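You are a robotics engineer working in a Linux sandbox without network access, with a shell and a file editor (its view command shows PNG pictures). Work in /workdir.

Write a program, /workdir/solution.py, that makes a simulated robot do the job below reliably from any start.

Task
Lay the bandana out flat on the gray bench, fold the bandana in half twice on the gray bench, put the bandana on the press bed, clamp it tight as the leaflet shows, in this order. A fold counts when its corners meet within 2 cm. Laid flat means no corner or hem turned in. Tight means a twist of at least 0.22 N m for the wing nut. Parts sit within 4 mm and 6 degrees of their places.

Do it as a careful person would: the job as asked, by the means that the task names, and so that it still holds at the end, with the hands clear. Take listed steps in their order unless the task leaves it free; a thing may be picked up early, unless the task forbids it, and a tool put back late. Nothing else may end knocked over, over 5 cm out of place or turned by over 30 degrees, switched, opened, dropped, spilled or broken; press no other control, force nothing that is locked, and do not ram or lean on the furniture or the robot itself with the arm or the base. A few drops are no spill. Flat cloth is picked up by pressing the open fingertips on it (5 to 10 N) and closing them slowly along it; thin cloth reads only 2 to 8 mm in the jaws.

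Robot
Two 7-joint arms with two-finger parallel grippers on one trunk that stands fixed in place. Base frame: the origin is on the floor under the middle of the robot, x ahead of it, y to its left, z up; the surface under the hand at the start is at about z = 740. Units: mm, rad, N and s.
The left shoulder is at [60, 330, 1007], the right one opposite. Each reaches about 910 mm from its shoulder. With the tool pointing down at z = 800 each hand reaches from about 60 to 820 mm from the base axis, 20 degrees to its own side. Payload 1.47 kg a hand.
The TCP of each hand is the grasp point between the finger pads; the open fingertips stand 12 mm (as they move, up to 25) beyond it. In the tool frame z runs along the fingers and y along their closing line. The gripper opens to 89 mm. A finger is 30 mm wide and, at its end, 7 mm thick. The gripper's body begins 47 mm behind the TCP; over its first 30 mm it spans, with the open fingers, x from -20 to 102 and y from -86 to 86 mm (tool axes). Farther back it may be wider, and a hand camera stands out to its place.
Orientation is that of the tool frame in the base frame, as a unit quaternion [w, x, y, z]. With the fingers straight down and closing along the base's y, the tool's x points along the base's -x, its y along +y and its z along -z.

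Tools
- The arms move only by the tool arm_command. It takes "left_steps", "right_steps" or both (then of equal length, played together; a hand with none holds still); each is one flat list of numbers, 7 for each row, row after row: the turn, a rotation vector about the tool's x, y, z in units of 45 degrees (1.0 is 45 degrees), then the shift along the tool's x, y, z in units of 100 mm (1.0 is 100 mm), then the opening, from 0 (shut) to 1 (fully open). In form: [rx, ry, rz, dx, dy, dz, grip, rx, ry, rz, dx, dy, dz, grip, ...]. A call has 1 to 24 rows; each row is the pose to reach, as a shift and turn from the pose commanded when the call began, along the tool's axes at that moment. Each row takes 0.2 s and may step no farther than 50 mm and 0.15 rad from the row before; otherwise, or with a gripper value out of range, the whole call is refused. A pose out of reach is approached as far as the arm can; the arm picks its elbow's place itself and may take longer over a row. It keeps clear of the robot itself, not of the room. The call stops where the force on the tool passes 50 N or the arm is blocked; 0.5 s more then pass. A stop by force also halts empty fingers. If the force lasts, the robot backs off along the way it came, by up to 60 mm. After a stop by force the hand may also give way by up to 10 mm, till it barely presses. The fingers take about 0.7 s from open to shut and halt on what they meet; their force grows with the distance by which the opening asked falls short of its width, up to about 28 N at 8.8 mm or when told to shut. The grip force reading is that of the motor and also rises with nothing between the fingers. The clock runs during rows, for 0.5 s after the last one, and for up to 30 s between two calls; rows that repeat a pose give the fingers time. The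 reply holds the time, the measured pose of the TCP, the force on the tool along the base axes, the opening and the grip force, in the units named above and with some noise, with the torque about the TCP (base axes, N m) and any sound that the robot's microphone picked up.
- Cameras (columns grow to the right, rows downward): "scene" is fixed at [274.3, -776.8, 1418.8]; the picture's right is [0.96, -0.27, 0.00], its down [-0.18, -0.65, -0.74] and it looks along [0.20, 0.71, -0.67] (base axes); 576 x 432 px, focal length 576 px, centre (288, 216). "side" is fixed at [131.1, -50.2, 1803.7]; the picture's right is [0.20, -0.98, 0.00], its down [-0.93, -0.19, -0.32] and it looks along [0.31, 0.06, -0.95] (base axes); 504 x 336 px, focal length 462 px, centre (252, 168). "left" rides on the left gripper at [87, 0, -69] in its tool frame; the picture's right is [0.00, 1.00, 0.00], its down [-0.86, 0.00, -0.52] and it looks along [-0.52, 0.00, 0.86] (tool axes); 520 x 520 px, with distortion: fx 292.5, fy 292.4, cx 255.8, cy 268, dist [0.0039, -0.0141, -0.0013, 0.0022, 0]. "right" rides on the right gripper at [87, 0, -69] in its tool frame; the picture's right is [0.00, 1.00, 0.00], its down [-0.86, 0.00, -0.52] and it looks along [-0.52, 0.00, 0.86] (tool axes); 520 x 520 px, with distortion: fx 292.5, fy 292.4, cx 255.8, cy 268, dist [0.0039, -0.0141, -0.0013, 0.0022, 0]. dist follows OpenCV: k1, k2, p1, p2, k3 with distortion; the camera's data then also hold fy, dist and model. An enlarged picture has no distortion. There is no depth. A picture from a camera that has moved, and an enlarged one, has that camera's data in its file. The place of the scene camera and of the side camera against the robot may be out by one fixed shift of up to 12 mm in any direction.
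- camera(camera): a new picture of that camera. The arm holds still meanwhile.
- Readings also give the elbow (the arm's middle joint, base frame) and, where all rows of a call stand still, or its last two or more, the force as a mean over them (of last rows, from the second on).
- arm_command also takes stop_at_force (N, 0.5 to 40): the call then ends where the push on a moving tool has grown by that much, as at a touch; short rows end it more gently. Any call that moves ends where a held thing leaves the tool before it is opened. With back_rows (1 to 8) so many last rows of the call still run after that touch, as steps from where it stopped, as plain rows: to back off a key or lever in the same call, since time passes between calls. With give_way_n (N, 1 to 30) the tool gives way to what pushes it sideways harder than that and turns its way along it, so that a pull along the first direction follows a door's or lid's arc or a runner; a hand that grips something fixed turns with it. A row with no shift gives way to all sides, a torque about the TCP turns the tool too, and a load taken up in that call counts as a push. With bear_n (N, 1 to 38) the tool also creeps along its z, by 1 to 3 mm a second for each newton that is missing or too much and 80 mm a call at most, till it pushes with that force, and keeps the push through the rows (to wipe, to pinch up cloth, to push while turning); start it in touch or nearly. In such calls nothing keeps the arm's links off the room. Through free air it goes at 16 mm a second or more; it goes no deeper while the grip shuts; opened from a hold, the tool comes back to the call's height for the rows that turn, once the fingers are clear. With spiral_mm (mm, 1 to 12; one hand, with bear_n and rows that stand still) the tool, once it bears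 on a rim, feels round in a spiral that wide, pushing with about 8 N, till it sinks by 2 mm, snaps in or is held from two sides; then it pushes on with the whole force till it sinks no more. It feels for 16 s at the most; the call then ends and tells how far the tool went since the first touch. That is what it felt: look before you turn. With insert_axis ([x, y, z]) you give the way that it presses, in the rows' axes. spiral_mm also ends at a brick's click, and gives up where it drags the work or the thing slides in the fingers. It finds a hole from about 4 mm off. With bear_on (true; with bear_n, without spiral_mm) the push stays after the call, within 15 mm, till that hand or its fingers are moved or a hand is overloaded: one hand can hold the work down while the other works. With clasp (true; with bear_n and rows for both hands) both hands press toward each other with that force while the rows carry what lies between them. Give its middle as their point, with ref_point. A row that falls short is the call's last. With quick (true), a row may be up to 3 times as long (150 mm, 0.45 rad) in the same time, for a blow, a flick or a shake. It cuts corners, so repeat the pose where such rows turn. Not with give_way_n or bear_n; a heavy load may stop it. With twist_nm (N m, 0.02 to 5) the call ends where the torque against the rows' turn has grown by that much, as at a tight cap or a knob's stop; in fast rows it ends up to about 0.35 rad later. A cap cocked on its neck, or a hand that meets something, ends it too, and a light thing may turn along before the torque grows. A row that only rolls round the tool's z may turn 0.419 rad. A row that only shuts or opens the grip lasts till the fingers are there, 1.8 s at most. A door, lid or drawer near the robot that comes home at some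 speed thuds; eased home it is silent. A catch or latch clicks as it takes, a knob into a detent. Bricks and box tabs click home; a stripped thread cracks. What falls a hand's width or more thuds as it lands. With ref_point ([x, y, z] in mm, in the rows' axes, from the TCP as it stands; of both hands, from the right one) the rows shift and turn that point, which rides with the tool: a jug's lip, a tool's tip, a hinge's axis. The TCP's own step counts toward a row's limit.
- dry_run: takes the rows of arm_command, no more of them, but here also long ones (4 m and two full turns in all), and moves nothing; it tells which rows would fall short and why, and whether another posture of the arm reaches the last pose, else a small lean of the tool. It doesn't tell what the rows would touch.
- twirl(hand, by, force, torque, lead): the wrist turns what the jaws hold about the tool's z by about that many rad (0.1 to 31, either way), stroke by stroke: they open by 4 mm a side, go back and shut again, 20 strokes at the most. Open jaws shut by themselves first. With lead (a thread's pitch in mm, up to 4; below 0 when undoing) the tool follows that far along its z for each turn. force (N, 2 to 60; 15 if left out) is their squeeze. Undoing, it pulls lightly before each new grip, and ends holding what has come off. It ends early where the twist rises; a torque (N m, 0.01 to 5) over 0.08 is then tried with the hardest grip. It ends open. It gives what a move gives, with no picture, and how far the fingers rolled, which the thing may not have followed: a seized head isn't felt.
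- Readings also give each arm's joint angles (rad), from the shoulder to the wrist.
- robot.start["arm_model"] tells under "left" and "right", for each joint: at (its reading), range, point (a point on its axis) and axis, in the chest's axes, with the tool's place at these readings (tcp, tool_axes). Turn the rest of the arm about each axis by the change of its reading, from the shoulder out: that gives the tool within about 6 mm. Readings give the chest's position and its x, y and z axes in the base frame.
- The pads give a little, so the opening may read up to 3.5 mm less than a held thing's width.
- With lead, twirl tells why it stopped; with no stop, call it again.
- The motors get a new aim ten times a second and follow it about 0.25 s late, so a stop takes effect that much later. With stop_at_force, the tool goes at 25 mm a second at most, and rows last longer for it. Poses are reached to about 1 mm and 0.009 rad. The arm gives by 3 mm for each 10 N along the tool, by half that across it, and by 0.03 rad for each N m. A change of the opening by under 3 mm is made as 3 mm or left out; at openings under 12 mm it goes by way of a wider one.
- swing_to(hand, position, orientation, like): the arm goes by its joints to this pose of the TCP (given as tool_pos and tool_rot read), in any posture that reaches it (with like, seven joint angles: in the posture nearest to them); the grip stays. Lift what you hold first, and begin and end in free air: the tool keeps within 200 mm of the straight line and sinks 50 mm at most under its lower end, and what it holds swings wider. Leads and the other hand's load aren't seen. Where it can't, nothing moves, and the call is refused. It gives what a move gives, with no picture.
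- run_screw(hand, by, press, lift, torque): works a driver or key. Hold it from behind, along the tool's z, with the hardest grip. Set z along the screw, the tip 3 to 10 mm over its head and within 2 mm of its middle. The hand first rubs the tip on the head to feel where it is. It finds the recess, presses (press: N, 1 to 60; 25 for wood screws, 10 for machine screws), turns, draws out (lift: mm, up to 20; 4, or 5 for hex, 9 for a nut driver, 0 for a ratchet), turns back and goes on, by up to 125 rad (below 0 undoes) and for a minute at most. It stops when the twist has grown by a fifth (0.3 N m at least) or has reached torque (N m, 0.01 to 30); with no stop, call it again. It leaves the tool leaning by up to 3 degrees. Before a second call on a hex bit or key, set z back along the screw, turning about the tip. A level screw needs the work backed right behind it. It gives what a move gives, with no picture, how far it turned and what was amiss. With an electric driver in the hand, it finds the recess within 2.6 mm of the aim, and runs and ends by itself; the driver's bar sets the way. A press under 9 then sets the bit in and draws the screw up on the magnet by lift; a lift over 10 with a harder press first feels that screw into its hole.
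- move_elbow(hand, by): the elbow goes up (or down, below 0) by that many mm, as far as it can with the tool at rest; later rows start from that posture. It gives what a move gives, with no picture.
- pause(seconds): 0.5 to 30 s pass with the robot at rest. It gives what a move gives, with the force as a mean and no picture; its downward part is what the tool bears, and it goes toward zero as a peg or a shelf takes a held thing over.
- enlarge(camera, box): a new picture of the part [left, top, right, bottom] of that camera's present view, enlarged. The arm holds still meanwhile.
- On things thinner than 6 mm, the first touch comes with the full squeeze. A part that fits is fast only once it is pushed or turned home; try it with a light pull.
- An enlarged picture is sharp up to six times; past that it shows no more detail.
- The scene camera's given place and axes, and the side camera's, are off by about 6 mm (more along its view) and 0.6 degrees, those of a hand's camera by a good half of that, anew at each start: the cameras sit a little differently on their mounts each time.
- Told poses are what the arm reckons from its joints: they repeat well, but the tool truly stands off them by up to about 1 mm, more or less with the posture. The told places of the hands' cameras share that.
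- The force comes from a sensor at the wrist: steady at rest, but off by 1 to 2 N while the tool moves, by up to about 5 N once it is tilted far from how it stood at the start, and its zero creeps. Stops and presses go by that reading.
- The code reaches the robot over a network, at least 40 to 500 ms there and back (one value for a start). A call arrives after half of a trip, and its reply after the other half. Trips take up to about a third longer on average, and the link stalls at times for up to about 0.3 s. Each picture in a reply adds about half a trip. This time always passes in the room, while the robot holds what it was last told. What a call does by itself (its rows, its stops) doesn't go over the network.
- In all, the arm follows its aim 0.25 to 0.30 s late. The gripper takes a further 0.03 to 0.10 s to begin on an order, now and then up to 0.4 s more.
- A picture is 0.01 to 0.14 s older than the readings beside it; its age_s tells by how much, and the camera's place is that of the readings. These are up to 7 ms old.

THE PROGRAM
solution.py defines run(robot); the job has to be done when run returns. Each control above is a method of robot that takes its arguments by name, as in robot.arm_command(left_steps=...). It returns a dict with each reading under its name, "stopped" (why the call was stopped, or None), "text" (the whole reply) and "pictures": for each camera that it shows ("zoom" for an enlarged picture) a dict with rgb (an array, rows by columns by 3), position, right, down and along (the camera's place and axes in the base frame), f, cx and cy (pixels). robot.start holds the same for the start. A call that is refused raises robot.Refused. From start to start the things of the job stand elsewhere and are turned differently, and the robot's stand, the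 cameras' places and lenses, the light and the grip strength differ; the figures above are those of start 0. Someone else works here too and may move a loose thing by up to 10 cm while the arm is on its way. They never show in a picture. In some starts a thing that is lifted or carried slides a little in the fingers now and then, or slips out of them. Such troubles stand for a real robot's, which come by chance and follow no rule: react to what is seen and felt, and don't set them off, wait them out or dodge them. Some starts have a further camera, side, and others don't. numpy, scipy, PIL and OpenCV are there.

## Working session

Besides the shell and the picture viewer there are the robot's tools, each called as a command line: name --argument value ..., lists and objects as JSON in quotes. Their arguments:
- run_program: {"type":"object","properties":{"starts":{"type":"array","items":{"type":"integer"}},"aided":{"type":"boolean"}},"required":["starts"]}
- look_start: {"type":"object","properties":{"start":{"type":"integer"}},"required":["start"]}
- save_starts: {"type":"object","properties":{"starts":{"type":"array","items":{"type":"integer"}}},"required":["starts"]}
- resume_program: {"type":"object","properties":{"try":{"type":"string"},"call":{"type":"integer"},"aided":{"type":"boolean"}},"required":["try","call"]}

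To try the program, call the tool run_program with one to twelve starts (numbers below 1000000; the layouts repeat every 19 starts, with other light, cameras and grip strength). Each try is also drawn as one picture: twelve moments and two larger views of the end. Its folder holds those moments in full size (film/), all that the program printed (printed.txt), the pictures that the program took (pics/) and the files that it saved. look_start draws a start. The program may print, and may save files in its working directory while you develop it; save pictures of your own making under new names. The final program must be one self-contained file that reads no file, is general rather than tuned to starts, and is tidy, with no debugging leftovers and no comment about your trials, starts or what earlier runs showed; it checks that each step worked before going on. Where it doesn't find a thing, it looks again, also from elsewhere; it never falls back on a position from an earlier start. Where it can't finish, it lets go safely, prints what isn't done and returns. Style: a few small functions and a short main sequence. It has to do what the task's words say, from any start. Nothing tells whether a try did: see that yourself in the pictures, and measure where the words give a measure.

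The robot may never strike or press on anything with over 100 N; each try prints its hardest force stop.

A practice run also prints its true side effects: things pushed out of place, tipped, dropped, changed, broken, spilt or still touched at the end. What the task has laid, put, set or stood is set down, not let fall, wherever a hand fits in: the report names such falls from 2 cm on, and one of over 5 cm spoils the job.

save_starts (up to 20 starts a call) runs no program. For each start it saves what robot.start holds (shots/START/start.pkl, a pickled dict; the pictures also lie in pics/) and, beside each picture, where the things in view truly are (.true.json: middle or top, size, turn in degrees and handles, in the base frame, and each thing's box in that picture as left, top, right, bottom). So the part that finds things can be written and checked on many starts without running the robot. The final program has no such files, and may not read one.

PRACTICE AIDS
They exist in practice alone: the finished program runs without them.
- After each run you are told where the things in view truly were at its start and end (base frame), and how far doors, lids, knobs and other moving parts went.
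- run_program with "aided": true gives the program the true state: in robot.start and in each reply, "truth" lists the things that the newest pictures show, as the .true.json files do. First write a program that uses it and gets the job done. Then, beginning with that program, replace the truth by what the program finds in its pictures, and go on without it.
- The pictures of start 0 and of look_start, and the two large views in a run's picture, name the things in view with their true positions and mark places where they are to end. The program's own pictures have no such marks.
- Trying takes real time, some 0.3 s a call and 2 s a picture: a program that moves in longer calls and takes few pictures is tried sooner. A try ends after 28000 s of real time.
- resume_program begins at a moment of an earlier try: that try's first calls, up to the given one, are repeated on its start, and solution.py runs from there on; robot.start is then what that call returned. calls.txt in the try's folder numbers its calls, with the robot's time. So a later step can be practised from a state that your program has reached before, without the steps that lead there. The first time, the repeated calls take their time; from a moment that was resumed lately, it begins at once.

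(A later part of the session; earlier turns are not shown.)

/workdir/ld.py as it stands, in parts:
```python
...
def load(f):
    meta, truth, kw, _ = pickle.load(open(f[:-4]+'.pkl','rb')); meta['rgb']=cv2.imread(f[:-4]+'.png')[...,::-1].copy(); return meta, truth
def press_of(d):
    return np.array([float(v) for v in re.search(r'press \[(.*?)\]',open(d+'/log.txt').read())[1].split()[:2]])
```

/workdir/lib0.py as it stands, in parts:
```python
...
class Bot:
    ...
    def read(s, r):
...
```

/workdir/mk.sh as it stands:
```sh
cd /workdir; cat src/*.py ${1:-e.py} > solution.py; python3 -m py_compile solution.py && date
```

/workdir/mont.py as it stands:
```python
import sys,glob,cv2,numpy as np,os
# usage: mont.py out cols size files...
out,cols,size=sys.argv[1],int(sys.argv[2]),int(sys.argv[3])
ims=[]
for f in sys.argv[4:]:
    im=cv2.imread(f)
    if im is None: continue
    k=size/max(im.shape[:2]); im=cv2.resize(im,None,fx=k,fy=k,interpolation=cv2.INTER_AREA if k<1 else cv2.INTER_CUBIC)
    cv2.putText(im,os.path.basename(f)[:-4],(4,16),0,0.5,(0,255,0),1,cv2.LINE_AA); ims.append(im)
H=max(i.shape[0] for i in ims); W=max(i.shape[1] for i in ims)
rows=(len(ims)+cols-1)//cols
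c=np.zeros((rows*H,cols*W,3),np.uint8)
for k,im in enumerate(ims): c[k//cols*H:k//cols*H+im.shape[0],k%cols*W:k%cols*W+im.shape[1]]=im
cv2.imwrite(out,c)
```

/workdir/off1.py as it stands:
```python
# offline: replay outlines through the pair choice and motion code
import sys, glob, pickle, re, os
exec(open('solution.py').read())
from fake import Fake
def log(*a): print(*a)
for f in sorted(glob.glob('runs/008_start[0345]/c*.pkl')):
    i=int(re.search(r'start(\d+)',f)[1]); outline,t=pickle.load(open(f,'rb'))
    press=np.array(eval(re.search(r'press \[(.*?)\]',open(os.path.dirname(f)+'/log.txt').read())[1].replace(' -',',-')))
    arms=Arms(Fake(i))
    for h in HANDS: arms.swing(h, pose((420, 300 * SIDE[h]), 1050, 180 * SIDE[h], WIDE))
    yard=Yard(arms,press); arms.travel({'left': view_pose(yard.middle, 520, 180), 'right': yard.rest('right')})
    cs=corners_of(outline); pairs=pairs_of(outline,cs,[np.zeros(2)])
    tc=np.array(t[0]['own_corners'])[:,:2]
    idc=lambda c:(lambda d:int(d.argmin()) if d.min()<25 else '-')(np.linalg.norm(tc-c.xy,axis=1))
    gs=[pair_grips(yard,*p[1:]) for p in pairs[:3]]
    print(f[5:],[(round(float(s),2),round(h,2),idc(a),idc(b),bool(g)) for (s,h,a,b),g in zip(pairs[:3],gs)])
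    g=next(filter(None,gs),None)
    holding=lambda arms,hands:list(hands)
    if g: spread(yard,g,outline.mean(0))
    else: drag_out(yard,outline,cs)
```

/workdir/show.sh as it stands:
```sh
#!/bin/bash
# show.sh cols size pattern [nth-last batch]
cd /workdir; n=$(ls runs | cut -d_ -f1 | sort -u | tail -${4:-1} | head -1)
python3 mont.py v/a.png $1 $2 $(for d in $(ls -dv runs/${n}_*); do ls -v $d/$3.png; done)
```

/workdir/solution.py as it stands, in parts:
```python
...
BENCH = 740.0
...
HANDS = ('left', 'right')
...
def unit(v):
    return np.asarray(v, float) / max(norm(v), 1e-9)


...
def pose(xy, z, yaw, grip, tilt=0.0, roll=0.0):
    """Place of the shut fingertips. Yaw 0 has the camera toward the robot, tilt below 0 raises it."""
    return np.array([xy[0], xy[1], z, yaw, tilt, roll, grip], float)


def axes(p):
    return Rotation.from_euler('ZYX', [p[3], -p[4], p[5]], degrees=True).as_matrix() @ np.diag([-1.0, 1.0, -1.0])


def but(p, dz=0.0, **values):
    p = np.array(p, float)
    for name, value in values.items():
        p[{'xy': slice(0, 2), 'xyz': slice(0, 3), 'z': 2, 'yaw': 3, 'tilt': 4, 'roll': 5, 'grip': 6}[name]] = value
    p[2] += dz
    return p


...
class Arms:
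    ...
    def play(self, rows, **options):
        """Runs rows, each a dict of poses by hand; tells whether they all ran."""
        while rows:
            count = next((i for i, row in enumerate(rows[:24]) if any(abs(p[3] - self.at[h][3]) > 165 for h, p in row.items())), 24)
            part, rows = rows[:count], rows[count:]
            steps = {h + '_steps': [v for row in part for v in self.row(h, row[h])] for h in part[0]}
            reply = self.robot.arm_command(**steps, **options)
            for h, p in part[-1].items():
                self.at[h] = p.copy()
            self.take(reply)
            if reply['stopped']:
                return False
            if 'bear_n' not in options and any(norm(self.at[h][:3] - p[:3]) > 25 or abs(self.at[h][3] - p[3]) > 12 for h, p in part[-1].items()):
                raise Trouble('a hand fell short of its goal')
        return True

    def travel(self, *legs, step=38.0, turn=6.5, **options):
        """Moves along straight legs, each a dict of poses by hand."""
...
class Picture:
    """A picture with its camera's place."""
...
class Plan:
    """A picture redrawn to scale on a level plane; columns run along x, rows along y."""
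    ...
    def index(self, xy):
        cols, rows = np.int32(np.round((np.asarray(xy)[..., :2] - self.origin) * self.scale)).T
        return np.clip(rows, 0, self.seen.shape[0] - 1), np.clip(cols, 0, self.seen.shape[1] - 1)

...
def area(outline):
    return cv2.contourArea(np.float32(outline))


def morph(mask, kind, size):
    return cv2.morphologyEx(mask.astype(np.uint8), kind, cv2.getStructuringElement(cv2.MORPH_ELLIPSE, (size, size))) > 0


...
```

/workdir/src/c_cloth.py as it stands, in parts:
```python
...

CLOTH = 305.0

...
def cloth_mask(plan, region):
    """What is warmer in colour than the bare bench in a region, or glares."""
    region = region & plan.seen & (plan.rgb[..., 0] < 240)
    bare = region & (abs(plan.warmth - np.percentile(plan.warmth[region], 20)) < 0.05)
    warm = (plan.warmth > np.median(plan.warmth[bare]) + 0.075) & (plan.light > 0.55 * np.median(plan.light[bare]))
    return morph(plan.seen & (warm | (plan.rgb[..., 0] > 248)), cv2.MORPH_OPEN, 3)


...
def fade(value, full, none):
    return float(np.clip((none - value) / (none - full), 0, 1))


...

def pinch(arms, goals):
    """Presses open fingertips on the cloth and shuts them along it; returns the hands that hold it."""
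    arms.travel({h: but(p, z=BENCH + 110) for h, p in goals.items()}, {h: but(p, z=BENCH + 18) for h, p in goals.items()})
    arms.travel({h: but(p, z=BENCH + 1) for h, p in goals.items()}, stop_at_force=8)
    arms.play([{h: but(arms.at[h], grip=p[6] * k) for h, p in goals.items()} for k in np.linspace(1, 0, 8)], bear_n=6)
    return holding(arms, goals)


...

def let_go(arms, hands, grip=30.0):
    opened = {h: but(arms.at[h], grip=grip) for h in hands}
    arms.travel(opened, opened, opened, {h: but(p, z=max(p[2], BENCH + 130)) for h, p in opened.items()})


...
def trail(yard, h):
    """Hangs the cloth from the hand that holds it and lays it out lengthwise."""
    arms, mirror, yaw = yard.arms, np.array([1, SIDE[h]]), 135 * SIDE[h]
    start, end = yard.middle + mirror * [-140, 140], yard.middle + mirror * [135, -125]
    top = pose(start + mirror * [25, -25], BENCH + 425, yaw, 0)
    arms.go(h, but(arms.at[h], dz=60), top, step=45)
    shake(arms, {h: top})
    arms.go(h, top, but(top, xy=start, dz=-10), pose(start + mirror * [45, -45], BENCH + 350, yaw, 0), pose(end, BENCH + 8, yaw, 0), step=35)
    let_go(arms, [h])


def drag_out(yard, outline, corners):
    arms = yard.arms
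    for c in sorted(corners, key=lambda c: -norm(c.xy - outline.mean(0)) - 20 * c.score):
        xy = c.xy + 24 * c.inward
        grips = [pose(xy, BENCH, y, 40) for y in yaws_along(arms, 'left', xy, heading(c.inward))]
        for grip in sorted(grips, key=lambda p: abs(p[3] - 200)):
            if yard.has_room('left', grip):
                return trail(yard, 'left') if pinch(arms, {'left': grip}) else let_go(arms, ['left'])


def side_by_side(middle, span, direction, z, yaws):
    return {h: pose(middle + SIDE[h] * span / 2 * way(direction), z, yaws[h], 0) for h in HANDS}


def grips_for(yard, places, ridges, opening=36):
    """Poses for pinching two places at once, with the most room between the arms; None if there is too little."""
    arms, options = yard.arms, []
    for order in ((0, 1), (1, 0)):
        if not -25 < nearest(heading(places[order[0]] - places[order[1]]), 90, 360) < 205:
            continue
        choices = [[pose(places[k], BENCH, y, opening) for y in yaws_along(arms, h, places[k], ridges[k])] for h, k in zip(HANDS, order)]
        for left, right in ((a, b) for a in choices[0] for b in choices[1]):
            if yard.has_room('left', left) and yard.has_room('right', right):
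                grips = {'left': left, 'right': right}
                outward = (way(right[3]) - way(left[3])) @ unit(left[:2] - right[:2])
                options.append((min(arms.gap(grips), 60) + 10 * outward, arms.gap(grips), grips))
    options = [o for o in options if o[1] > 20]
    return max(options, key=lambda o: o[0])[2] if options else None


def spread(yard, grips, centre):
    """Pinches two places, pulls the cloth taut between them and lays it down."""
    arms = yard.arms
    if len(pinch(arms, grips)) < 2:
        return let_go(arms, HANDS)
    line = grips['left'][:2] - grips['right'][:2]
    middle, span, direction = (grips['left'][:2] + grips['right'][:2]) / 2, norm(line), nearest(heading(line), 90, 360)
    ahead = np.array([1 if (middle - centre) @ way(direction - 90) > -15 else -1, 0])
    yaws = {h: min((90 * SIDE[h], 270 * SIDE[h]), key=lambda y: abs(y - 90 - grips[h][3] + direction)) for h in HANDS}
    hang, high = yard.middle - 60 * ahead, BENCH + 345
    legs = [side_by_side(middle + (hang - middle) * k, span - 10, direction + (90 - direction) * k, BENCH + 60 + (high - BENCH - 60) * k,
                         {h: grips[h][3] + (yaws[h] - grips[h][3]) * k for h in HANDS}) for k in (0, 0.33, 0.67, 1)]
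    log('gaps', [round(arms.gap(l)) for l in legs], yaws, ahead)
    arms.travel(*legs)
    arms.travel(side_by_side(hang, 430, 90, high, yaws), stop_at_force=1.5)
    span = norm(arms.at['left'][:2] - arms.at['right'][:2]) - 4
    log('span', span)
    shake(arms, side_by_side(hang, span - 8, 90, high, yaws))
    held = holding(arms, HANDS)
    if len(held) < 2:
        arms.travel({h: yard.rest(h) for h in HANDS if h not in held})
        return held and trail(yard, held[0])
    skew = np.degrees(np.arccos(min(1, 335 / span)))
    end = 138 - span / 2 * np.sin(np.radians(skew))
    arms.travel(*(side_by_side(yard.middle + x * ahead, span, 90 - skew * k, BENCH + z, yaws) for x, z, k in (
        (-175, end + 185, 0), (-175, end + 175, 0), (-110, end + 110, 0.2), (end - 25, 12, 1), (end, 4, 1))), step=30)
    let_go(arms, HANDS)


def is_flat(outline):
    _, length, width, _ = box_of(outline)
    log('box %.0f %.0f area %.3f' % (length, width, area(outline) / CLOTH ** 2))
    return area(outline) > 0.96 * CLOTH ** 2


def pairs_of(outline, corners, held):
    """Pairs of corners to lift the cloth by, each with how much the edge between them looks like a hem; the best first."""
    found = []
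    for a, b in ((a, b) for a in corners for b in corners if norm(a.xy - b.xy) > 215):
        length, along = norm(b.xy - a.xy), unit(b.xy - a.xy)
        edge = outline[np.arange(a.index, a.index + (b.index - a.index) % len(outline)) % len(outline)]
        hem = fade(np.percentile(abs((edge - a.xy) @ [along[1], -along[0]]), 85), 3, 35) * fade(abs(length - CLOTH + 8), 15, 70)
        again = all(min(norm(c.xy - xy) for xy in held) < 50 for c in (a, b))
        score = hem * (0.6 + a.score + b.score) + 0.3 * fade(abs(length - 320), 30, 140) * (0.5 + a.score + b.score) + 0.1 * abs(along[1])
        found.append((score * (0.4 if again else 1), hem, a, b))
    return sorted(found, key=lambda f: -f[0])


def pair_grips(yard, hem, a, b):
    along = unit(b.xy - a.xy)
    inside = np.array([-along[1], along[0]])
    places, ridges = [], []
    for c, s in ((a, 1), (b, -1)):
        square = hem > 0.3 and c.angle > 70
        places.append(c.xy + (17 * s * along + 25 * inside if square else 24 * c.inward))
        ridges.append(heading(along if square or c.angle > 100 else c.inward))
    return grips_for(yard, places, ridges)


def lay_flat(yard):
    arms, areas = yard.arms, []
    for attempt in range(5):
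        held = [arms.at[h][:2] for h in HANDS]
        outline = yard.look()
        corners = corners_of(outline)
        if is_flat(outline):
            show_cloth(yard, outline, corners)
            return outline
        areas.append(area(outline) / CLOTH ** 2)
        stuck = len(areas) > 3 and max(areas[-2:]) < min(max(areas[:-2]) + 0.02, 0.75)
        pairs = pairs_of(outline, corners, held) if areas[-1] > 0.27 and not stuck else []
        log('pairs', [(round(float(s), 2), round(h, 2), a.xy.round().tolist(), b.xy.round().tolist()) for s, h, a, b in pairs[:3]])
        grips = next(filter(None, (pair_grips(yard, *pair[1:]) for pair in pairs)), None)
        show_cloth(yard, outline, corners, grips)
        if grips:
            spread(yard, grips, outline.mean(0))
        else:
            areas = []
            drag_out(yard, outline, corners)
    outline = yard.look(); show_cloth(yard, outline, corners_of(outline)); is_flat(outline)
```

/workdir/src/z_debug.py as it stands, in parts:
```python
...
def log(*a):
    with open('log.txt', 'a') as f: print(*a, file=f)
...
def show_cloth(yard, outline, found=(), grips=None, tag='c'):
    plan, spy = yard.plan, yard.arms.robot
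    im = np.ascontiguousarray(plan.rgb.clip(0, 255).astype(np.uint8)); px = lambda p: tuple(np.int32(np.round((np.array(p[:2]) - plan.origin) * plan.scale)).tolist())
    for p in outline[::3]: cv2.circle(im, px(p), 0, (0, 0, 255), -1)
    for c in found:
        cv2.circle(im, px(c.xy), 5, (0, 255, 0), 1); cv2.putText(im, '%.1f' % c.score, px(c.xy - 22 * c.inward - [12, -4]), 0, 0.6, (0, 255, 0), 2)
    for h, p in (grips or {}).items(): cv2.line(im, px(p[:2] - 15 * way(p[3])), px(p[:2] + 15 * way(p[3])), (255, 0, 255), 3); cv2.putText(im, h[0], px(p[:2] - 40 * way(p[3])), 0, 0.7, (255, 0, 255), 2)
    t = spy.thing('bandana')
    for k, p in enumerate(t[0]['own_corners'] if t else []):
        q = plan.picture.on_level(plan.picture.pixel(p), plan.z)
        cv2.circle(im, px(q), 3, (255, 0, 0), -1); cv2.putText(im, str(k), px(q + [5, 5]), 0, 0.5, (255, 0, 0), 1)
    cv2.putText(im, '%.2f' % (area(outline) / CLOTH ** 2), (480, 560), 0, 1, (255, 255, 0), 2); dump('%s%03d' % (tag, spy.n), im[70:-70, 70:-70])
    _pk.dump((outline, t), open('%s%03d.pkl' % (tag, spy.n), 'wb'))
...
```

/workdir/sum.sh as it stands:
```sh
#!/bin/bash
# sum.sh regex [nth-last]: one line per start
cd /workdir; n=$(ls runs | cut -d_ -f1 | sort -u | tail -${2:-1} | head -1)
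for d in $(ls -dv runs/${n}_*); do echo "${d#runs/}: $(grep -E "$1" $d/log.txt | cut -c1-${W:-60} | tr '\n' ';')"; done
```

View /workdir/v/a.png

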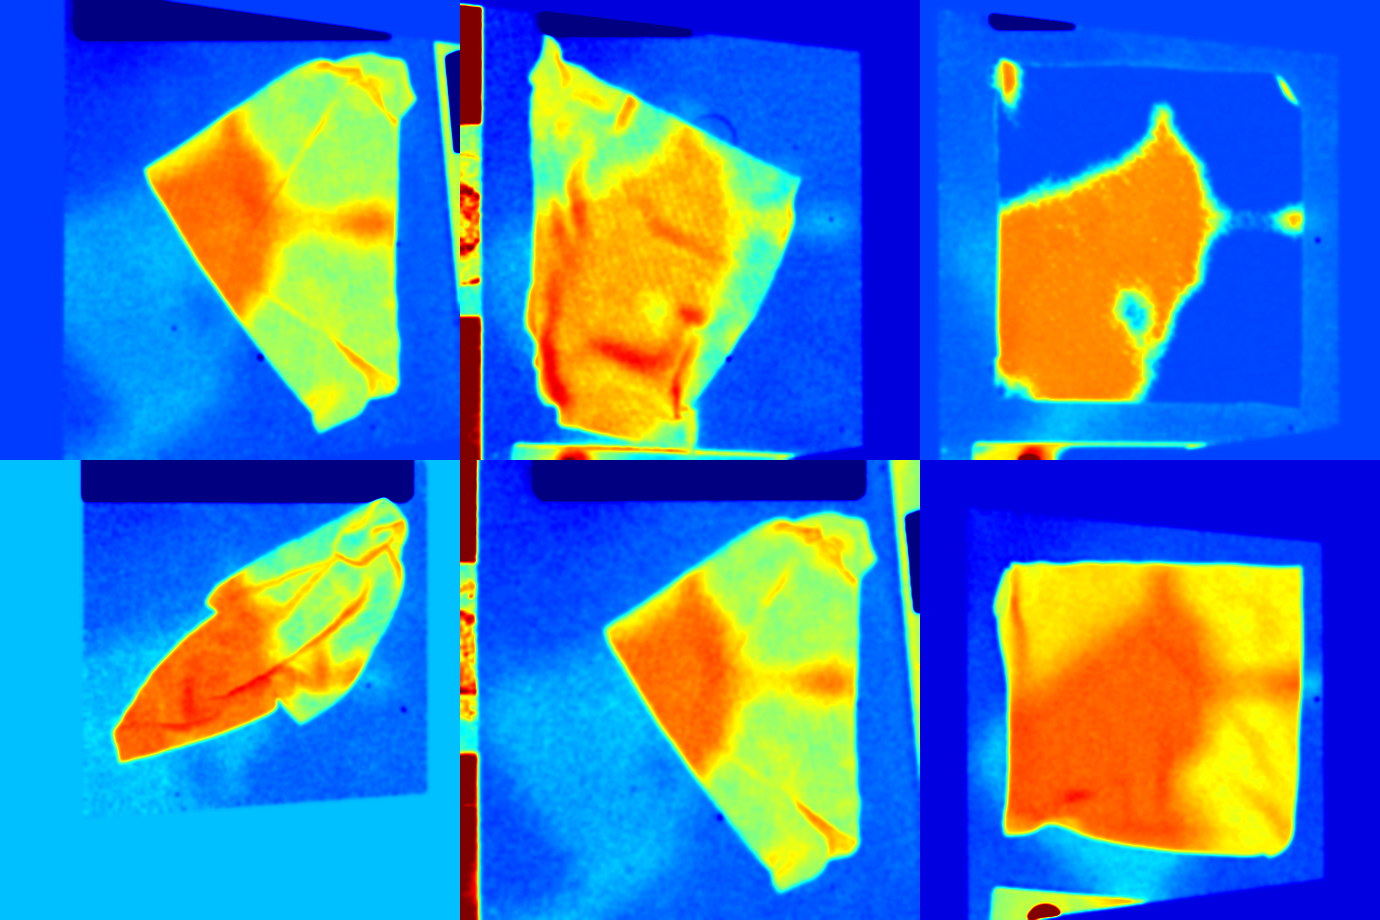

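```bash
cd /workdir && python3 - <<'EOF'
s=open('src/c_cloth.py').read()
s=s.replace("CLOTH = 305.0","CLOTH = 330.0")
s=s.replace('''    warm = (plan.warmth > np.median(plan.warmth[bare]) + 0.075) & (plan.light > 0.55 * np.median(plan.light[bare]))
    return morph(plan.seen & (warm | (plan.rgb[..., 0] > 248)), cv2.MORPH_OPEN, 3)
''','''    lighter = np.log(plan.light / np.median(plan.light[bare]))
    warm = (plan.warmth - np.median(plan.warmth[bare]) + 0.17 * np.maximum(lighter, -0.2) > 0.062) & (lighter > -0.6)
    return morph(plan.seen & (warm | (plan.rgb[..., 0] > 248)), cv2.MORPH_OPEN, 3)
''')
s=s.replace('"""What is warmer in colour than','"""What is warmer and lighter than')
a=s.index('def pinch('); b=s.index('def let_go(')
s=s[:a]+'''def pinch(arms, goals, centre):
    """Presses open fingertips on the cloth and shuts them along it; tells whether all these hands hold it."""
    arms.travel({h: but(p, z=BENCH + 110) for h, p in goals.items()}, {h: but(p, z=BENCH + 18) for h, p in goals.items()})
    for attempt in range(4):
        arms.travel({h: but(p, z=BENCH + 1) for h, p in goals.items()}, stop_at_force=8)
        arms.play([{h: but(arms.at[h], grip=p[6] * k) for h, p in goals.items()} for k in np.linspace(1, 0, 7)], bear_n=6 + attempt)
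        log('PINCH', attempt, [(round(p[6]), arms.width[h]) for h, p in goals.items()])
        goals = {h: but(p, xy=p[:2] + 6 * unit(centre - p[:2]), grip=p[6] + 10) for h, p in goals.items() if h not in holding(arms, goals)}
        if not goals:
            return True
        arms.travel({h: but(arms.at[h], dz=15) for h in goals}, *3 * [{h: but(p, z=arms.at[h][2] + 15) for h, p in goals.items()}])
    return False


def holding(arms, hands):
    return [h for h in hands if arms.width[h] > 0.9]


'''+s[b:]
s=s.replace("if pinch(arms, {'left': grip}) else","if pinch(arms, {'left': grip}, outline.mean(0)) else")
s=s.replace("if len(pinch(arms, grips)) < 2:","if not pinch(arms, grips, centre):")
s=s.replace("opening=36","opening=44").replace("pose(xy, BENCH, y, 40)","pose(xy, BENCH, y, 44)")
s=s.replace("17 * s * along + 25 * inside","17 * s * along + 28 * inside")
s=s.replace("hang, high = yard.middle - 60 * ahead, BENCH + 345","hang, high = yard.middle - 60 * ahead, BENCH + 365")
s=s.replace("BENCH + 425, yaw","BENCH + 440, yaw").replace("BENCH + 350, yaw","BENCH + 365, yaw")
s=s.replace("fade(abs(length - 320), 30, 140)","fade(abs(length - 345), 30, 140)")
s=s.replace("return area(outline) > 0.96 * CLOTH ** 2","return False")
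s=s.replace("areas[-1] > 0.27","areas[-1] > 0.24")
s=s.replace("range(5):\n        held","range(7):\n        held")
a=s.index('    skew = np.degrees(np.arccos(min(1, 335'); b=s.index('def is_flat(')
s=s[:a]+'''    skew = np.degrees(np.arccos(min(1, 340 / span)))
    end = 128 - 8 * (ahead[0] < 0) * -1 - span / 2 * np.sin(np.radians(skew))

    def at(x, z, grip=0.0, k=1.0, roll=0.0):
        poses = side_by_side(yard.middle + x * ahead, span, 90 - skew * k, BENCH + z, yaws)
        return {h: but(p, grip=grip, roll=roll * ahead[0] * (1 if round(p[3]) % 360 == 90 else -1)) for h, p in poses.items()}
    start = [at(-195, end + 215, k=0), at(-195, end + 210, k=0), at(-160, end + 175, k=0), at(-100, end + 112, k=0.2)]
    how = RNG.choice(['air', 'rev', 'high', 'roll']); log('HOW', how); yard.how = how
    if how == 'air':
        arms.travel(*start, at(end - 20, 30), at(end, 25), at(end + 8, 25, 60), at(end + 16, 27, 70), at(end + 24, 30, 70), at(end + 24, 130, 70), step=30)
    elif how == 'high':
        arms.travel(*start, at(end - 35, 50), at(end - 10, 48), at(end - 5, 48, 80), at(end, 48, 80), at(end, 48, 80), at(end, 130, 80), step=30)
    elif how == 'roll':
        arms.travel(*start, at(end - 20, 30, roll=25), at(end + 5, 20, roll=30), at(end + 10, 20, 40, roll=30), at(end + 15, 24, 50, roll=30), at(end + 15, 30, 50, roll=30), at(end + 15, 130, 50), step=30)
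    else:
        arms.travel(*start, at(end - 20, 30), at(end + 10, 22), at(end - 8, 2), step=30)
        z = np.mean([arms.at[h][2] for h in HANDS]) - BENCH
        arms.play([at(end - 8 + 30 * k, z, 50 * k) for k in np.linspace(0, 1, 7)], bear_n=3)
        arms.travel({h: but(arms.at[h], dz=130) for h in HANDS})


RNG = np.random.default_rng()


'''+s[b:]
open('src/c_cloth.py','w').write(s)
d=open('src/z_debug.py').read()
d=d.replace("cv2.putText(im, '%.2f' % (area(outline) / CLOTH ** 2), (480, 560), 0, 1, (255, 255, 0), 2)","cv2.putText(im, '%s %.2f' % (getattr(yard, 'how', ''), area(outline) / CLOTH ** 2), (400, 560), 0, 1, (255, 255, 0), 2); yard.how = ''")
open('src/z_debug.py','w').write(d)
EOF
./mk.sh; sed -i 's/008_start\[0345\]/009_start[07]/' off1.py; sed -i 's/    holding=lambda/    holding=lambda/' off1.py; python3 off1.py | grep -v -E "^(span|PINCH)" | cut -c1-150
cat > t1.py <<'EOF'
exec(open('solution.py').read()); from ld import *
p=pose((0,0),0,90,0,roll=30); print(axes(p)[:,2]); p=pose((0,0),0,270,0,roll=-30); print(axes(p)[:,2])
ims=[]
fs=['009_start7/p028','009_start11/p028','009_start1/p039','009_start2/p017','009_start7/p027','009_start0/p059','009_start1/p038','009_start4/p053','009_start11/p006','009_start7/p007','009_start2/p061','009_start11/p016']
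for f in fs:
    m,t=load('runs/'+f+'.png'); pr=press_of('runs/'+f.split('/')[0]); mid=np.array([np.clip(pr[0]-15,430,510),pr[1]+310])
    p=Plan(Picture(m),mid,230); inner=(abs(p.grid-mid)<185).all(axis=2)
    k=cloth_mask(p,inner); a=np.uint8(p.rgb.clip(0,255))[...,::-1].copy(); a[k]=a[k]*[0.6,1,0.6]; ims.append(a[::,::])
cv2.imwrite('v/a.png',cv2.resize(np.vstack([np.hstack(ims[:6]),np.hstack(ims[6:])]),None,fx=.65,fy=.65))
EOF
python3 t1.py
```

```text
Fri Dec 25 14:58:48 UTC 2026
009_start0/c007.pkl []
009_start0/c017.pkl [(0.65, 0.46, '-', '-', True), (0.48, 0.0, '-', 2, True), (0.48, 0.0, 2, '-', True)]
gaps [171, 171, 171, 171] {'left': 270, 'right': -270} [1 0]
HOW roll
009_start0/c028.pkl [(2.01, 0.71, 2, 3, True), (0.63, 0.0, 3, 2, True), (0.52, 0.45, '-', '-', True)]
gaps [100, 100, 100, 100] {'left': 270, 'right': -90} [-1  0]
HOW roll
009_start0/c040.pkl [(2.56, 0.66, 0, 1, True), (1.64, 0.78, '-', 0, True), (1.39, 0.52, 3, 0, True)]
gaps [166, 166, 166, 166] {'left': 270, 'right': -270} [1 0]
HOW air
009_start0/c047.pkl [(2.16, 0.67, 0, 1, True), (1.46, 0.74, 3, 0, True), (1.34, 0.76, 2, 3, True)]
gaps [171, 171, 171, 171] {'left': 270, 'right': -270} [1 0]
HOW air
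009_start0/c059.pkl [(1.3, 0.6, 0, 1, True), (0.53, 0.0, 1, '-', True), (0.53, 0.0, '-', 1, True)]
gaps [74, 109, 125, 60] {'left': 90, 'right': -270} [-1  0]
HOW high
009_start7/c007.pkl []
009_start7/c017.pkl [(1.49, 0.58, '-', '-', True), (0.54, 0.0, '-', '-', True), (0.53, 0.0, 2, '-', True)]
gaps [160, 160, 160, 160] {'left': 270, 'right': -270} [1 0]
HOW air
009_start7/c028.pkl [(1.44, 0.59, 2, 3, True), (1.31, 0.97, '-', '-', True), (1.29, 0.49, 2, 3, True)]
gaps [88, 88, 88, 88] {'left': 270, 'right': -90} [-1  0]
HOW roll
009_start7/c036.pkl [(1.94, 0.69, 2, 3, True), (1.06, 0.33, '-', 3, True), (0.62, 0.0, 3, 2, True)]
gaps [94, 94, 94, 94] {'left': 270, 'right': -90} [-1  0]
HOW roll
009_start7/c049.pkl [(2.9, 0.95, 0, 1, True), (1.41, 0.63, 1, 2, True), (1.34, 0.62, 1, 2, True)]
gaps [169, 169, 169, 169] {'left': 270, 'right': -270} [1 0]
HOW roll
[-0.5  0.  -0.9]
[-0.5  0.  -0.9]
```

View /workdir/v/a.png

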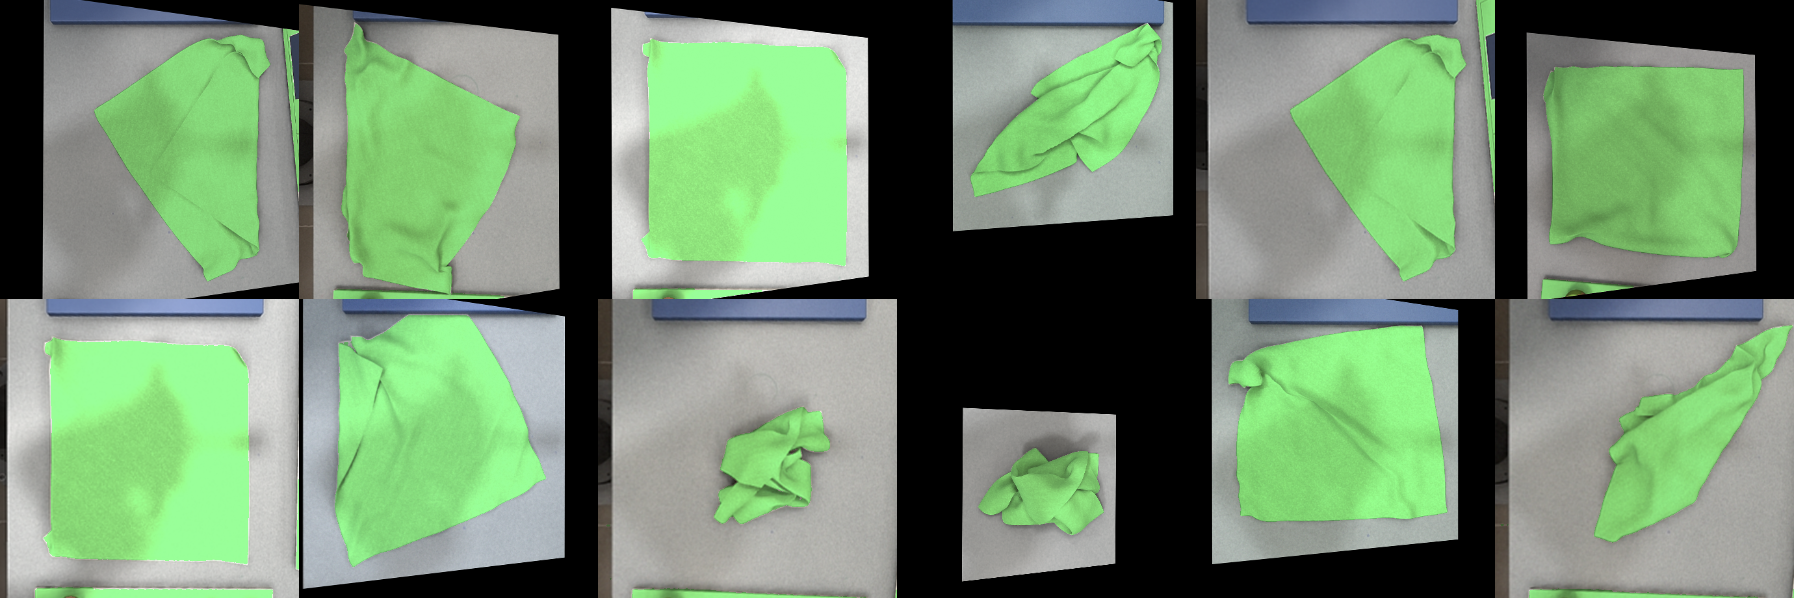

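```bash
cd /workdir && sed -i 's/roll=roll \* ahead\[0\]/roll=-roll * ahead[0]/' src/c_cloth.py && ./mk.sh
```

```text
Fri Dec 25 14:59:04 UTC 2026
```

run_program --starts '[0,1,2,7,9,11]' --aided true

```text
start 0: the program ran to its end; ended at 293 s after 93 calls; force stops 0; side effects: none; picture: runs/010_start0/film.png
truly, at the start (base frame, mm): bandana middle [508.0, 29.0, 767.0], its own corners [[420.0, 99.0, 741.0], [506.0, 31.0, 741.0], [565.0, -64.0, 741.0], [513.0, 75.0, 779.0]], 17% lying open; gray bench top [618.0, -10.0, 740.0], turned -90.0 degrees; press bed top [433.0, -335.0, 756.0], turned -90.0 degrees; diamond resist plate middle [438.0, 283.0, 770.0], turned -85.0 degrees; pressure puck middle [319.0, 211.0, 757.0], turned -85.0 degrees; clamp bar middle [425.0, 417.0, 762.0], turned -85.0 degrees; stop collar middle [347.0, 345.0, 757.0], turned -85.0 degrees; steel washer middle [528.0, 230.0, 757.0], turned -85.0 degrees; stop collar middle [516.0, 360.0, 757.0], turned -85.0 degrees; steel washer middle [587.0, 236.0, 757.0], turned -85.0 degrees; wing nut middle [244.0, 289.0, 748.0], turned 0.0 degrees; wing nut middle [663.0, 260.0, 748.0], turned 60.0 degrees; press parts board middle [434.0, 317.0, 750.0], turned -85.0 degrees; shibori press middle [433.0, -335.0, 782.0], turned -90.0 degrees; press leaflet middle [770.0, -76.0, 873.0], turned -75.0 degrees
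truly, at the end (base frame, mm): bandana middle [511.0, -98.0, 755.0], its own corners [[467.0, 3.0, 741.0], [411.0, -12.0, 746.0], [423.0, -40.0, 749.0], [546.0, -125.0, 752.0]], 26% lying open; gray bench top [618.0, -10.0, 740.0], turned -90.0 degrees; press bed top [433.0, -335.0, 756.0], turned -90.0 degrees; diamond resist plate middle [438.0, 283.0, 770.0], turned -85.0 degrees; pressure puck middle [319.0, 211.0, 757.0], turned -85.0 degrees; clamp bar middle [425.0, 417.0, 762.0], turned -85.0 degrees; stop collar middle [347.0, 345.0, 757.0], turned -85.0 degrees; steel washer middle [528.0, 230.0, 757.0], turned -85.0 degrees; stop collar middle [516.0, 360.0, 757.0], turned -85.0 degrees; steel washer middle [587.0, 236.0, 757.0], turned -85.0 degrees; wing nut middle [244.0, 289.0, 748.0], turned 0.0 degrees; wing nut middle [663.0, 260.0, 748.0], turned 60.0 degrees; shibori press middle [433.0, -335.0, 782.0], turned -90.0 degrees

start 1: the program ran to its end; ended at 249 s after 88 calls; force stops 0; side effects: none; picture: runs/010_start1/film.png
truly, at the start (base frame, mm): bandana middle [399.0, 95.0, 760.0], its own corners [[308.0, 144.0, 742.0], [394.0, 98.0, 741.0], [501.0, 36.0, 741.0], [353.0, 109.0, 770.0]], 18% lying open; gray bench top [618.0, 90.0, 740.0], turned -90.0 degrees; press bed top [433.0, -235.0, 756.0], turned -90.0 degrees; diamond resist plate middle [433.0, 380.0, 770.0], turned -90.0 degrees; pressure puck middle [308.0, 320.0, 757.0], turned -90.0 degrees; clamp bar middle [433.0, 515.0, 762.0], turned -90.0 degrees; stop collar middle [348.0, 450.0, 757.0], turned -90.0 degrees; steel washer middle [518.0, 320.0, 757.0], turned -90.0 degrees; stop collar middle [518.0, 450.0, 757.0], turned -90.0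 degrees; steel washer middle [578.0, 320.0, 757.0], turned -90.0 degrees; wing nut middle [255.0, 393.0, 756.0], turned 98.0 degrees; wing nut middle [672.0, 339.0, 748.0], turned 33.0 degrees; press parts board middle [433.0, 415.0, 750.0], turned -90.0 degrees; shibori press middle [433.0, -235.0, 782.0], turned -90.0 degrees; press leaflet middle [747.0, 51.0, 873.0], turned -89.0 degrees
truly, at the end (base frame, mm): bandana middle [404.0, 76.0, 744.0], its own corners [[249.0, 238.0, 741.0], [563.0, 236.0, 743.0], [568.0, -87.0, 745.0], [276.0, -83.0, 741.0]], 87% lying open; gray bench top [618.0, 90.0, 740.0], turned -90.0 degrees; press bed top [433.0, -235.0, 756.0], turned -90.0 degrees; diamond resist plate middle [433.0, 380.0, 770.0], turned -90.0 degrees; pressure puck middle [308.0, 320.0, 757.0], turned -90.0 degrees; clamp bar middle [433.0, 515.0, 762.0], turned -90.0 degrees; stop collar middle [348.0, 450.0, 757.0], turned -90.0 degrees; steel washer middle [518.0, 320.0, 757.0], turned -90.0 degrees; stop collar middle [518.0, 450.0, 757.0], turned -90.0 degrees; steel washer middle [578.0, 320.0, 757.0], turned -90.0 degrees; wing nut middle [255.0, 393.0, 756.0], turned 98.0 degrees; wing nut middle [672.0, 339.0, 748.0], turned 33.0 degrees; shibori press middle [433.0, -235.0, 782.0], turned -90.0 degrees

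start 2: the program ran to its end; ended at 243 s after 89 calls; force stops 0; side effects: none; picture: runs/010_start2/film.png
truly, at the start (base frame, mm): bandana middle [485.0, 126.0, 765.0], its own corners [[379.0, 160.0, 747.0], [464.0, 137.0, 741.0], [597.0, 83.0, 741.0], [445.0, 159.0, 781.0]], 17% lying open; gray bench top [668.0, 140.0, 740.0], turned -90.0 degrees; press bed top [483.0, -185.0, 756.0], turned -90.0 degrees; diamond resist plate middle [481.0, 426.0, 770.0], turned -92.0 degrees; pressure puck middle [353.0, 371.0, 757.0], turned -92.0 degrees; clamp bar middle [486.0, 560.0, 762.0], turned -92.0 degrees; stop collar middle [399.0, 499.0, 757.0], turned -92.0 degrees; steel washer middle [563.0, 362.0, 757.0], turned -92.0 degrees; stop collar middle [568.0, 492.0, 757.0], turned -92.0 degrees; steel washer middle [623.0, 360.0, 757.0], turned -92.0 degrees; wing nut middle [291.0, 386.0, 748.0], turned 6.0 degrees; wing nut middle [678.0, 574.0, 748.0], turned 21.0 degrees; press parts board middle [482.0, 461.0, 750.0], turned -92.0 degrees; shibori press middle [483.0, -185.0, 782.0], turned -90.0 degrees; press leaflet middle [794.0, 74.0, 873.0], turned -82.0 degrees
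truly, at the end (base frame, mm): bandana middle [479.0, 115.0, 744.0], its own corners [[617.0, -29.0, 766.0], [376.0, 1.0, 741.0], [317.0, 276.0, 753.0], [645.0, 256.0, 741.0]], 84% lying open; gray bench top [668.0, 140.0, 740.0], turned -90.0 degrees; press bed top [482.0, -186.0, 756.0], turned -90.0 degrees; diamond resist plate middle [481.0, 426.0, 770.0], turned -92.0 degrees; pressure puck middle [353.0, 371.0, 757.0], turned -92.0 degrees; clamp bar middle [486.0, 560.0, 762.0], turned -92.0 degrees; stop collar middle [399.0, 499.0, 757.0], turned -92.0 degrees; steel washer middle [563.0, 362.0, 757.0], turned -92.0 degrees; stop collar middle [568.0, 492.0, 757.0], turned -92.0 degrees; steel washer middle [623.0, 360.0, 757.0], turned -92.0 degrees; wing nut middle [291.0, 386.0, 748.0], turned 6.0 degrees; wing nut middle [678.0, 574.0, 748.0], turned 21.0 degrees; shibori press middle [482.0, -186.0, 782.0], turned -90.0 degrees

start 7: the program ran to its end; ended at 271 s after 89 calls; force stops 0; side effects: none; picture: runs/010_start7/film.png
truly, at the start (base frame, mm): bandana middle [476.0, 138.0, 766.0], its own corners [[366.0, 164.0, 741.0], [460.0, 122.0, 740.0], [554.0, 82.0, 741.0], [463.0, 181.0, 790.0]], 16% lying open; gray bench top [668.0, 90.0, 740.0], turned -90.0 degrees; press bed top [483.0, -235.0, 756.0], turned -90.0 degrees; diamond resist plate middle [501.0, 410.0, 770.0], turned -87.0 degrees; pressure puck middle [380.0, 344.0, 757.0], turned -87.0 degrees; clamp bar middle [494.0, 545.0, 762.0], turned -87.0 degrees; stop collar middle [412.0, 476.0, 757.0], turned -87.0 degrees; steel washer middle [589.0, 355.0, 757.0], turned -87.0 degrees; stop collar middle [582.0, 485.0, 757.0], turned -87.0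 degrees; steel washer middle [649.0, 358.0, 757.0], turned -87.0 degrees; wing nut middle [350.0, 472.0, 758.0], turned -87.0 degrees; wing nut middle [747.0, 480.0, 748.0], turned -149.0 degrees; press parts board middle [499.0, 445.0, 750.0], turned -87.0 degrees; shibori press middle [483.0, -235.0, 782.0], turned -90.0 degrees; press leaflet middle [790.0, 42.0, 873.0], turned -95.0 degrees
truly, at the end (base frame, mm): bandana middle [438.0, 73.0, 743.0], its own corners [[548.0, -92.0, 742.0], [564.0, 239.0, 741.0], [342.0, 243.0, 741.0], [348.0, -93.0, 742.0]], 79% lying open; gray bench top [668.0, 90.0, 740.0], turned -90.0 degrees; press bed top [483.0, -235.0, 756.0], turned -90.0 degrees; diamond resist plate middle [501.0, 410.0, 770.0], turned -87.0 degrees; pressure puck middle [380.0, 344.0, 757.0], turned -87.0 degrees; clamp bar middle [494.0, 545.0, 762.0], turned -87.0 degrees; stop collar middle [412.0, 476.0, 757.0], turned -87.0 degrees; steel washer middle [589.0, 355.0, 757.0], turned -87.0 degrees; stop collar middle [582.0, 485.0, 757.0], turned -87.0 degrees; steel washer middle [649.0, 358.0, 757.0], turned -87.0 degrees; wing nut middle [350.0, 472.0, 758.0], turned -87.0 degrees; wing nut middle [747.0, 480.0, 748.0], turned -149.0 degrees; shibori press middle [483.0, -235.0, 782.0], turned -90.0 degrees

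start 9: the program ran to its end; ended at 242 s after 86 calls; force stops 0; side effects: none; picture: runs/010_start9/film.png
truly, at the start (base frame, mm): bandana middle [384.0, 149.0, 761.0], its own corners [[270.0, 156.0, 751.0], [372.0, 153.0, 741.0], [500.0, 115.0, 741.0], [340.0, 163.0, 778.0]], 18% lying open; gray bench top [618.0, 140.0, 740.0], turned -90.0 degrees; press bed top [433.0, -185.0, 756.0], turned -90.0 degrees; diamond resist plate middle [412.0, 426.0, 770.0], turned -87.0 degrees; pressure puck middle [291.0, 359.0, 757.0], turned -87.0 degrees; clamp bar middle [390.0, 595.0, 756.0], turned 87.0 degrees; stop collar middle [324.0, 491.0, 757.0], turned -87.0 degrees; steel washer middle [500.0, 371.0, 757.0], turned -87.0 degrees; stop collar middle [493.0, 501.0, 757.0], turned -87.0 degrees; steel washer middle [560.0, 374.0, 757.0], turned -87.0 degrees; wing nut middle [242.0, 457.0, 756.0], turned 141.0 degrees; wing nut middle [643.0, 405.0, 748.0], turned -73.0 degrees; press parts board middle [410.0, 461.0, 750.0], turned -87.0 degrees; shibori press middle [433.0, -185.0, 782.0], turned -90.0 degrees; press leaflet middle [762.0, 137.0, 873.0], turned -92.0 degrees
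truly, at the end (base frame, mm): bandana middle [466.0, 131.0, 743.0], its own corners [[314.0, 303.0, 743.0], [577.0, 284.0, 746.0], [530.0, -35.0, 745.0], [314.0, -27.0, 741.0]], 82% lying open; gray bench top [618.0, 140.0, 740.0], turned -90.0 degrees; press bed top [433.0, -185.0, 756.0], turned -90.0 degrees; diamond resist plate middle [412.0, 426.0, 770.0], turned -87.0 degrees; pressure puck middle [291.0, 359.0, 757.0], turned -87.0 degrees; clamp bar middle [390.0, 595.0, 756.0], turned 87.0 degrees; stop collar middle [324.0, 491.0, 757.0], turned -87.0 degrees; steel washer middle [500.0, 371.0, 757.0], turned -87.0 degrees; stop collar middle [493.0, 501.0, 757.0], turned -87.0 degrees; steel washer middle [560.0, 374.0, 757.0], turned -87.0 degrees; wing nut middle [242.0, 457.0, 756.0], turned 141.0 degrees; wing nut middle [643.0, 405.0, 748.0], turned -73.0 degrees; shibori press middle [433.0, -185.0, 782.0], turned -90.0 degrees

start 11: the program ran to its end; ended at 254 s after 88 calls; force stops 0; side effects: none; picture: runs/010_start11/film.png
truly, at the start (base frame, mm): bandana middle [550.0, 53.0, 761.0], its own corners [[465.0, 128.0, 747.0], [525.0, 82.0, 741.0], [629.0, -33.0, 741.0], [534.0, 80.0, 779.0]], 18% lying open; gray bench top [718.0, 40.0, 740.0], turned -90.0 degrees; press bed top [533.0, -285.0, 756.0], turned -90.0 degrees; diamond resist plate middle [517.0, 334.0, 770.0], turned -87.0 degrees; pressure puck middle [395.0, 268.0, 757.0], turned -87.0 degrees; clamp bar middle [511.0, 469.0, 762.0], turned -87.0 degrees; stop collar middle [429.0, 400.0, 757.0], turned -87.0 degrees; steel washer middle [605.0, 278.0, 757.0], turned -87.0 degrees; stop collar middle [599.0, 408.0, 757.0], turned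 -87.0 degrees; steel washer middle [665.0, 280.0, 757.0], turned -87.0 degrees; wing nut middle [366.0, 397.0, 758.0], turned -87.0 degrees; wing nut middle [810.0, 399.0, 748.0], turned -92.0 degrees; press parts board middle [516.0, 369.0, 750.0], turned -87.0 degrees; shibori press middle [533.0, -285.0, 782.0], turned -90.0 degrees
truly, at the end (base frame, mm): bandana middle [517.0, 24.0, 745.0], its own corners [[358.0, -139.0, 741.0], [652.0, -137.0, 741.0], [676.0, 184.0, 741.0], [390.0, 186.0, 741.0]], 86% lying open; gray bench top [718.0, 40.0, 740.0], turned -90.0 degrees; press bed top [533.0, -285.0, 756.0], turned -90.0 degrees; diamond resist plate middle [517.0, 334.0, 770.0], turned -87.0 degrees; pressure puck middle [395.0, 268.0, 757.0], turned -87.0 degrees; clamp bar middle [511.0, 469.0, 762.0], turned -87.0 degrees; stop collar middle [429.0, 400.0, 757.0], turned -87.0 degrees; steel washer middle [605.0, 278.0, 757.0], turned -87.0 degrees; stop collar middle [599.0, 408.0, 757.0], turned -87.0 degrees; steel washer middle [665.0, 280.0, 757.0], turned -87.0 degrees; wing nut middle [366.0, 397.0, 758.0], turned -87.0 degrees; wing nut middle [810.0, 399.0, 748.0], turned -92.0 degrees; shibori press middle [533.0, -285.0, 782.0], turned -90.0 degrees
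```

```bash
cd /workdir; W=44 ./sum.sh "^(span|PINCH|Trace|REFU|<run)" | sed -E 's/(span [0-9]+)\.[0-9]*/\1/g; s/PINCH //g'; ./show.sh 8 248 'c???'
```

```text
010_start0: 0 [(44, 4.0)];0 [(44, 2.4), (44, 7.6)];span 236;0 [(44, 2.0), (44, 0.0)];1 [(54, 1.6)];span 217;0 [(44, 1.6), (44, 3.2)];span 364;0 [(44, 6.8), (44, 8.0)];span 274;0 [(44, 2.0), (44, 1.6)];span 228;0 [(44, 2.0), (44, 1.2)];span 424;
010_start1: 0 [(44, 2.3)];0 [(44, 5.5), (44, 2.3)];span 279;0 [(44, 3.1), (44, 4.3)];span 288;0 [(44, 2.0), (44, 4.3)];span 289;0 [(44, 5.9), (44, 0.0)];1 [(54, 3.1)];span 250;0 [(44, 2.0), (44, 2.0)];span 299;0 [(44, 2.0), (44, 2.0)];span 292;
010_start2: 0 [(44, 2.0)];0 [(44, 2.0), (44, 3.2)];span 398;0 [(44, 2.4), (44, 2.0)];span 246;0 [(44, 2.0), (44, 4.3)];span 202;0 [(44, 4.3), (44, 4.3)];span 344;0 [(44, 2.0)];0 [(44, 2.0), (44, 2.8)];span 273;
010_start7: 0 [(44, 2.4)];0 [(44, 0.0), (44, 8.0)];1 [(54, 2.8)];span 305;0 [(44, 2.0), (44, 2.0)];span 290;0 [(44, 2.0), (44, 2.0)];span 291;0 [(44, 1.5), (44, 2.0)];span 289;0 [(44, 2.0), (44, 2.0)];span 296;0 [(44, 2.0), (44, 2.0)];span 301;
010_start9: 0 [(44, 1.7)];0 [(44, 2.3), (44, 2.3)];span 312;0 [(44, 2.7), (44, 2.1)];span 278;0 [(44, 2.1), (44, 2.1)];span 272;0 [(44, 2.3), (44, 2.1)];span 267;0 [(44, 2.1), (44, 2.1)];span 291;0 [(44, 2.3), (44, 6.3)];span 306;
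010_start11: 0 [(44, 6.8)];0 [(44, 8.3), (44, 10.8)];span 265;0 [(44, 6.1), (44, 2.2)];span 283;0 [(44, 2.2), (44, 2.2)];span 236;0 [(44, 6.8), (44, 2.2)];span 290;0 [(44, 4.7), (44, 2.2)];span 301;0 [(44, 2.2), (44, 2.2)];span 297;
```

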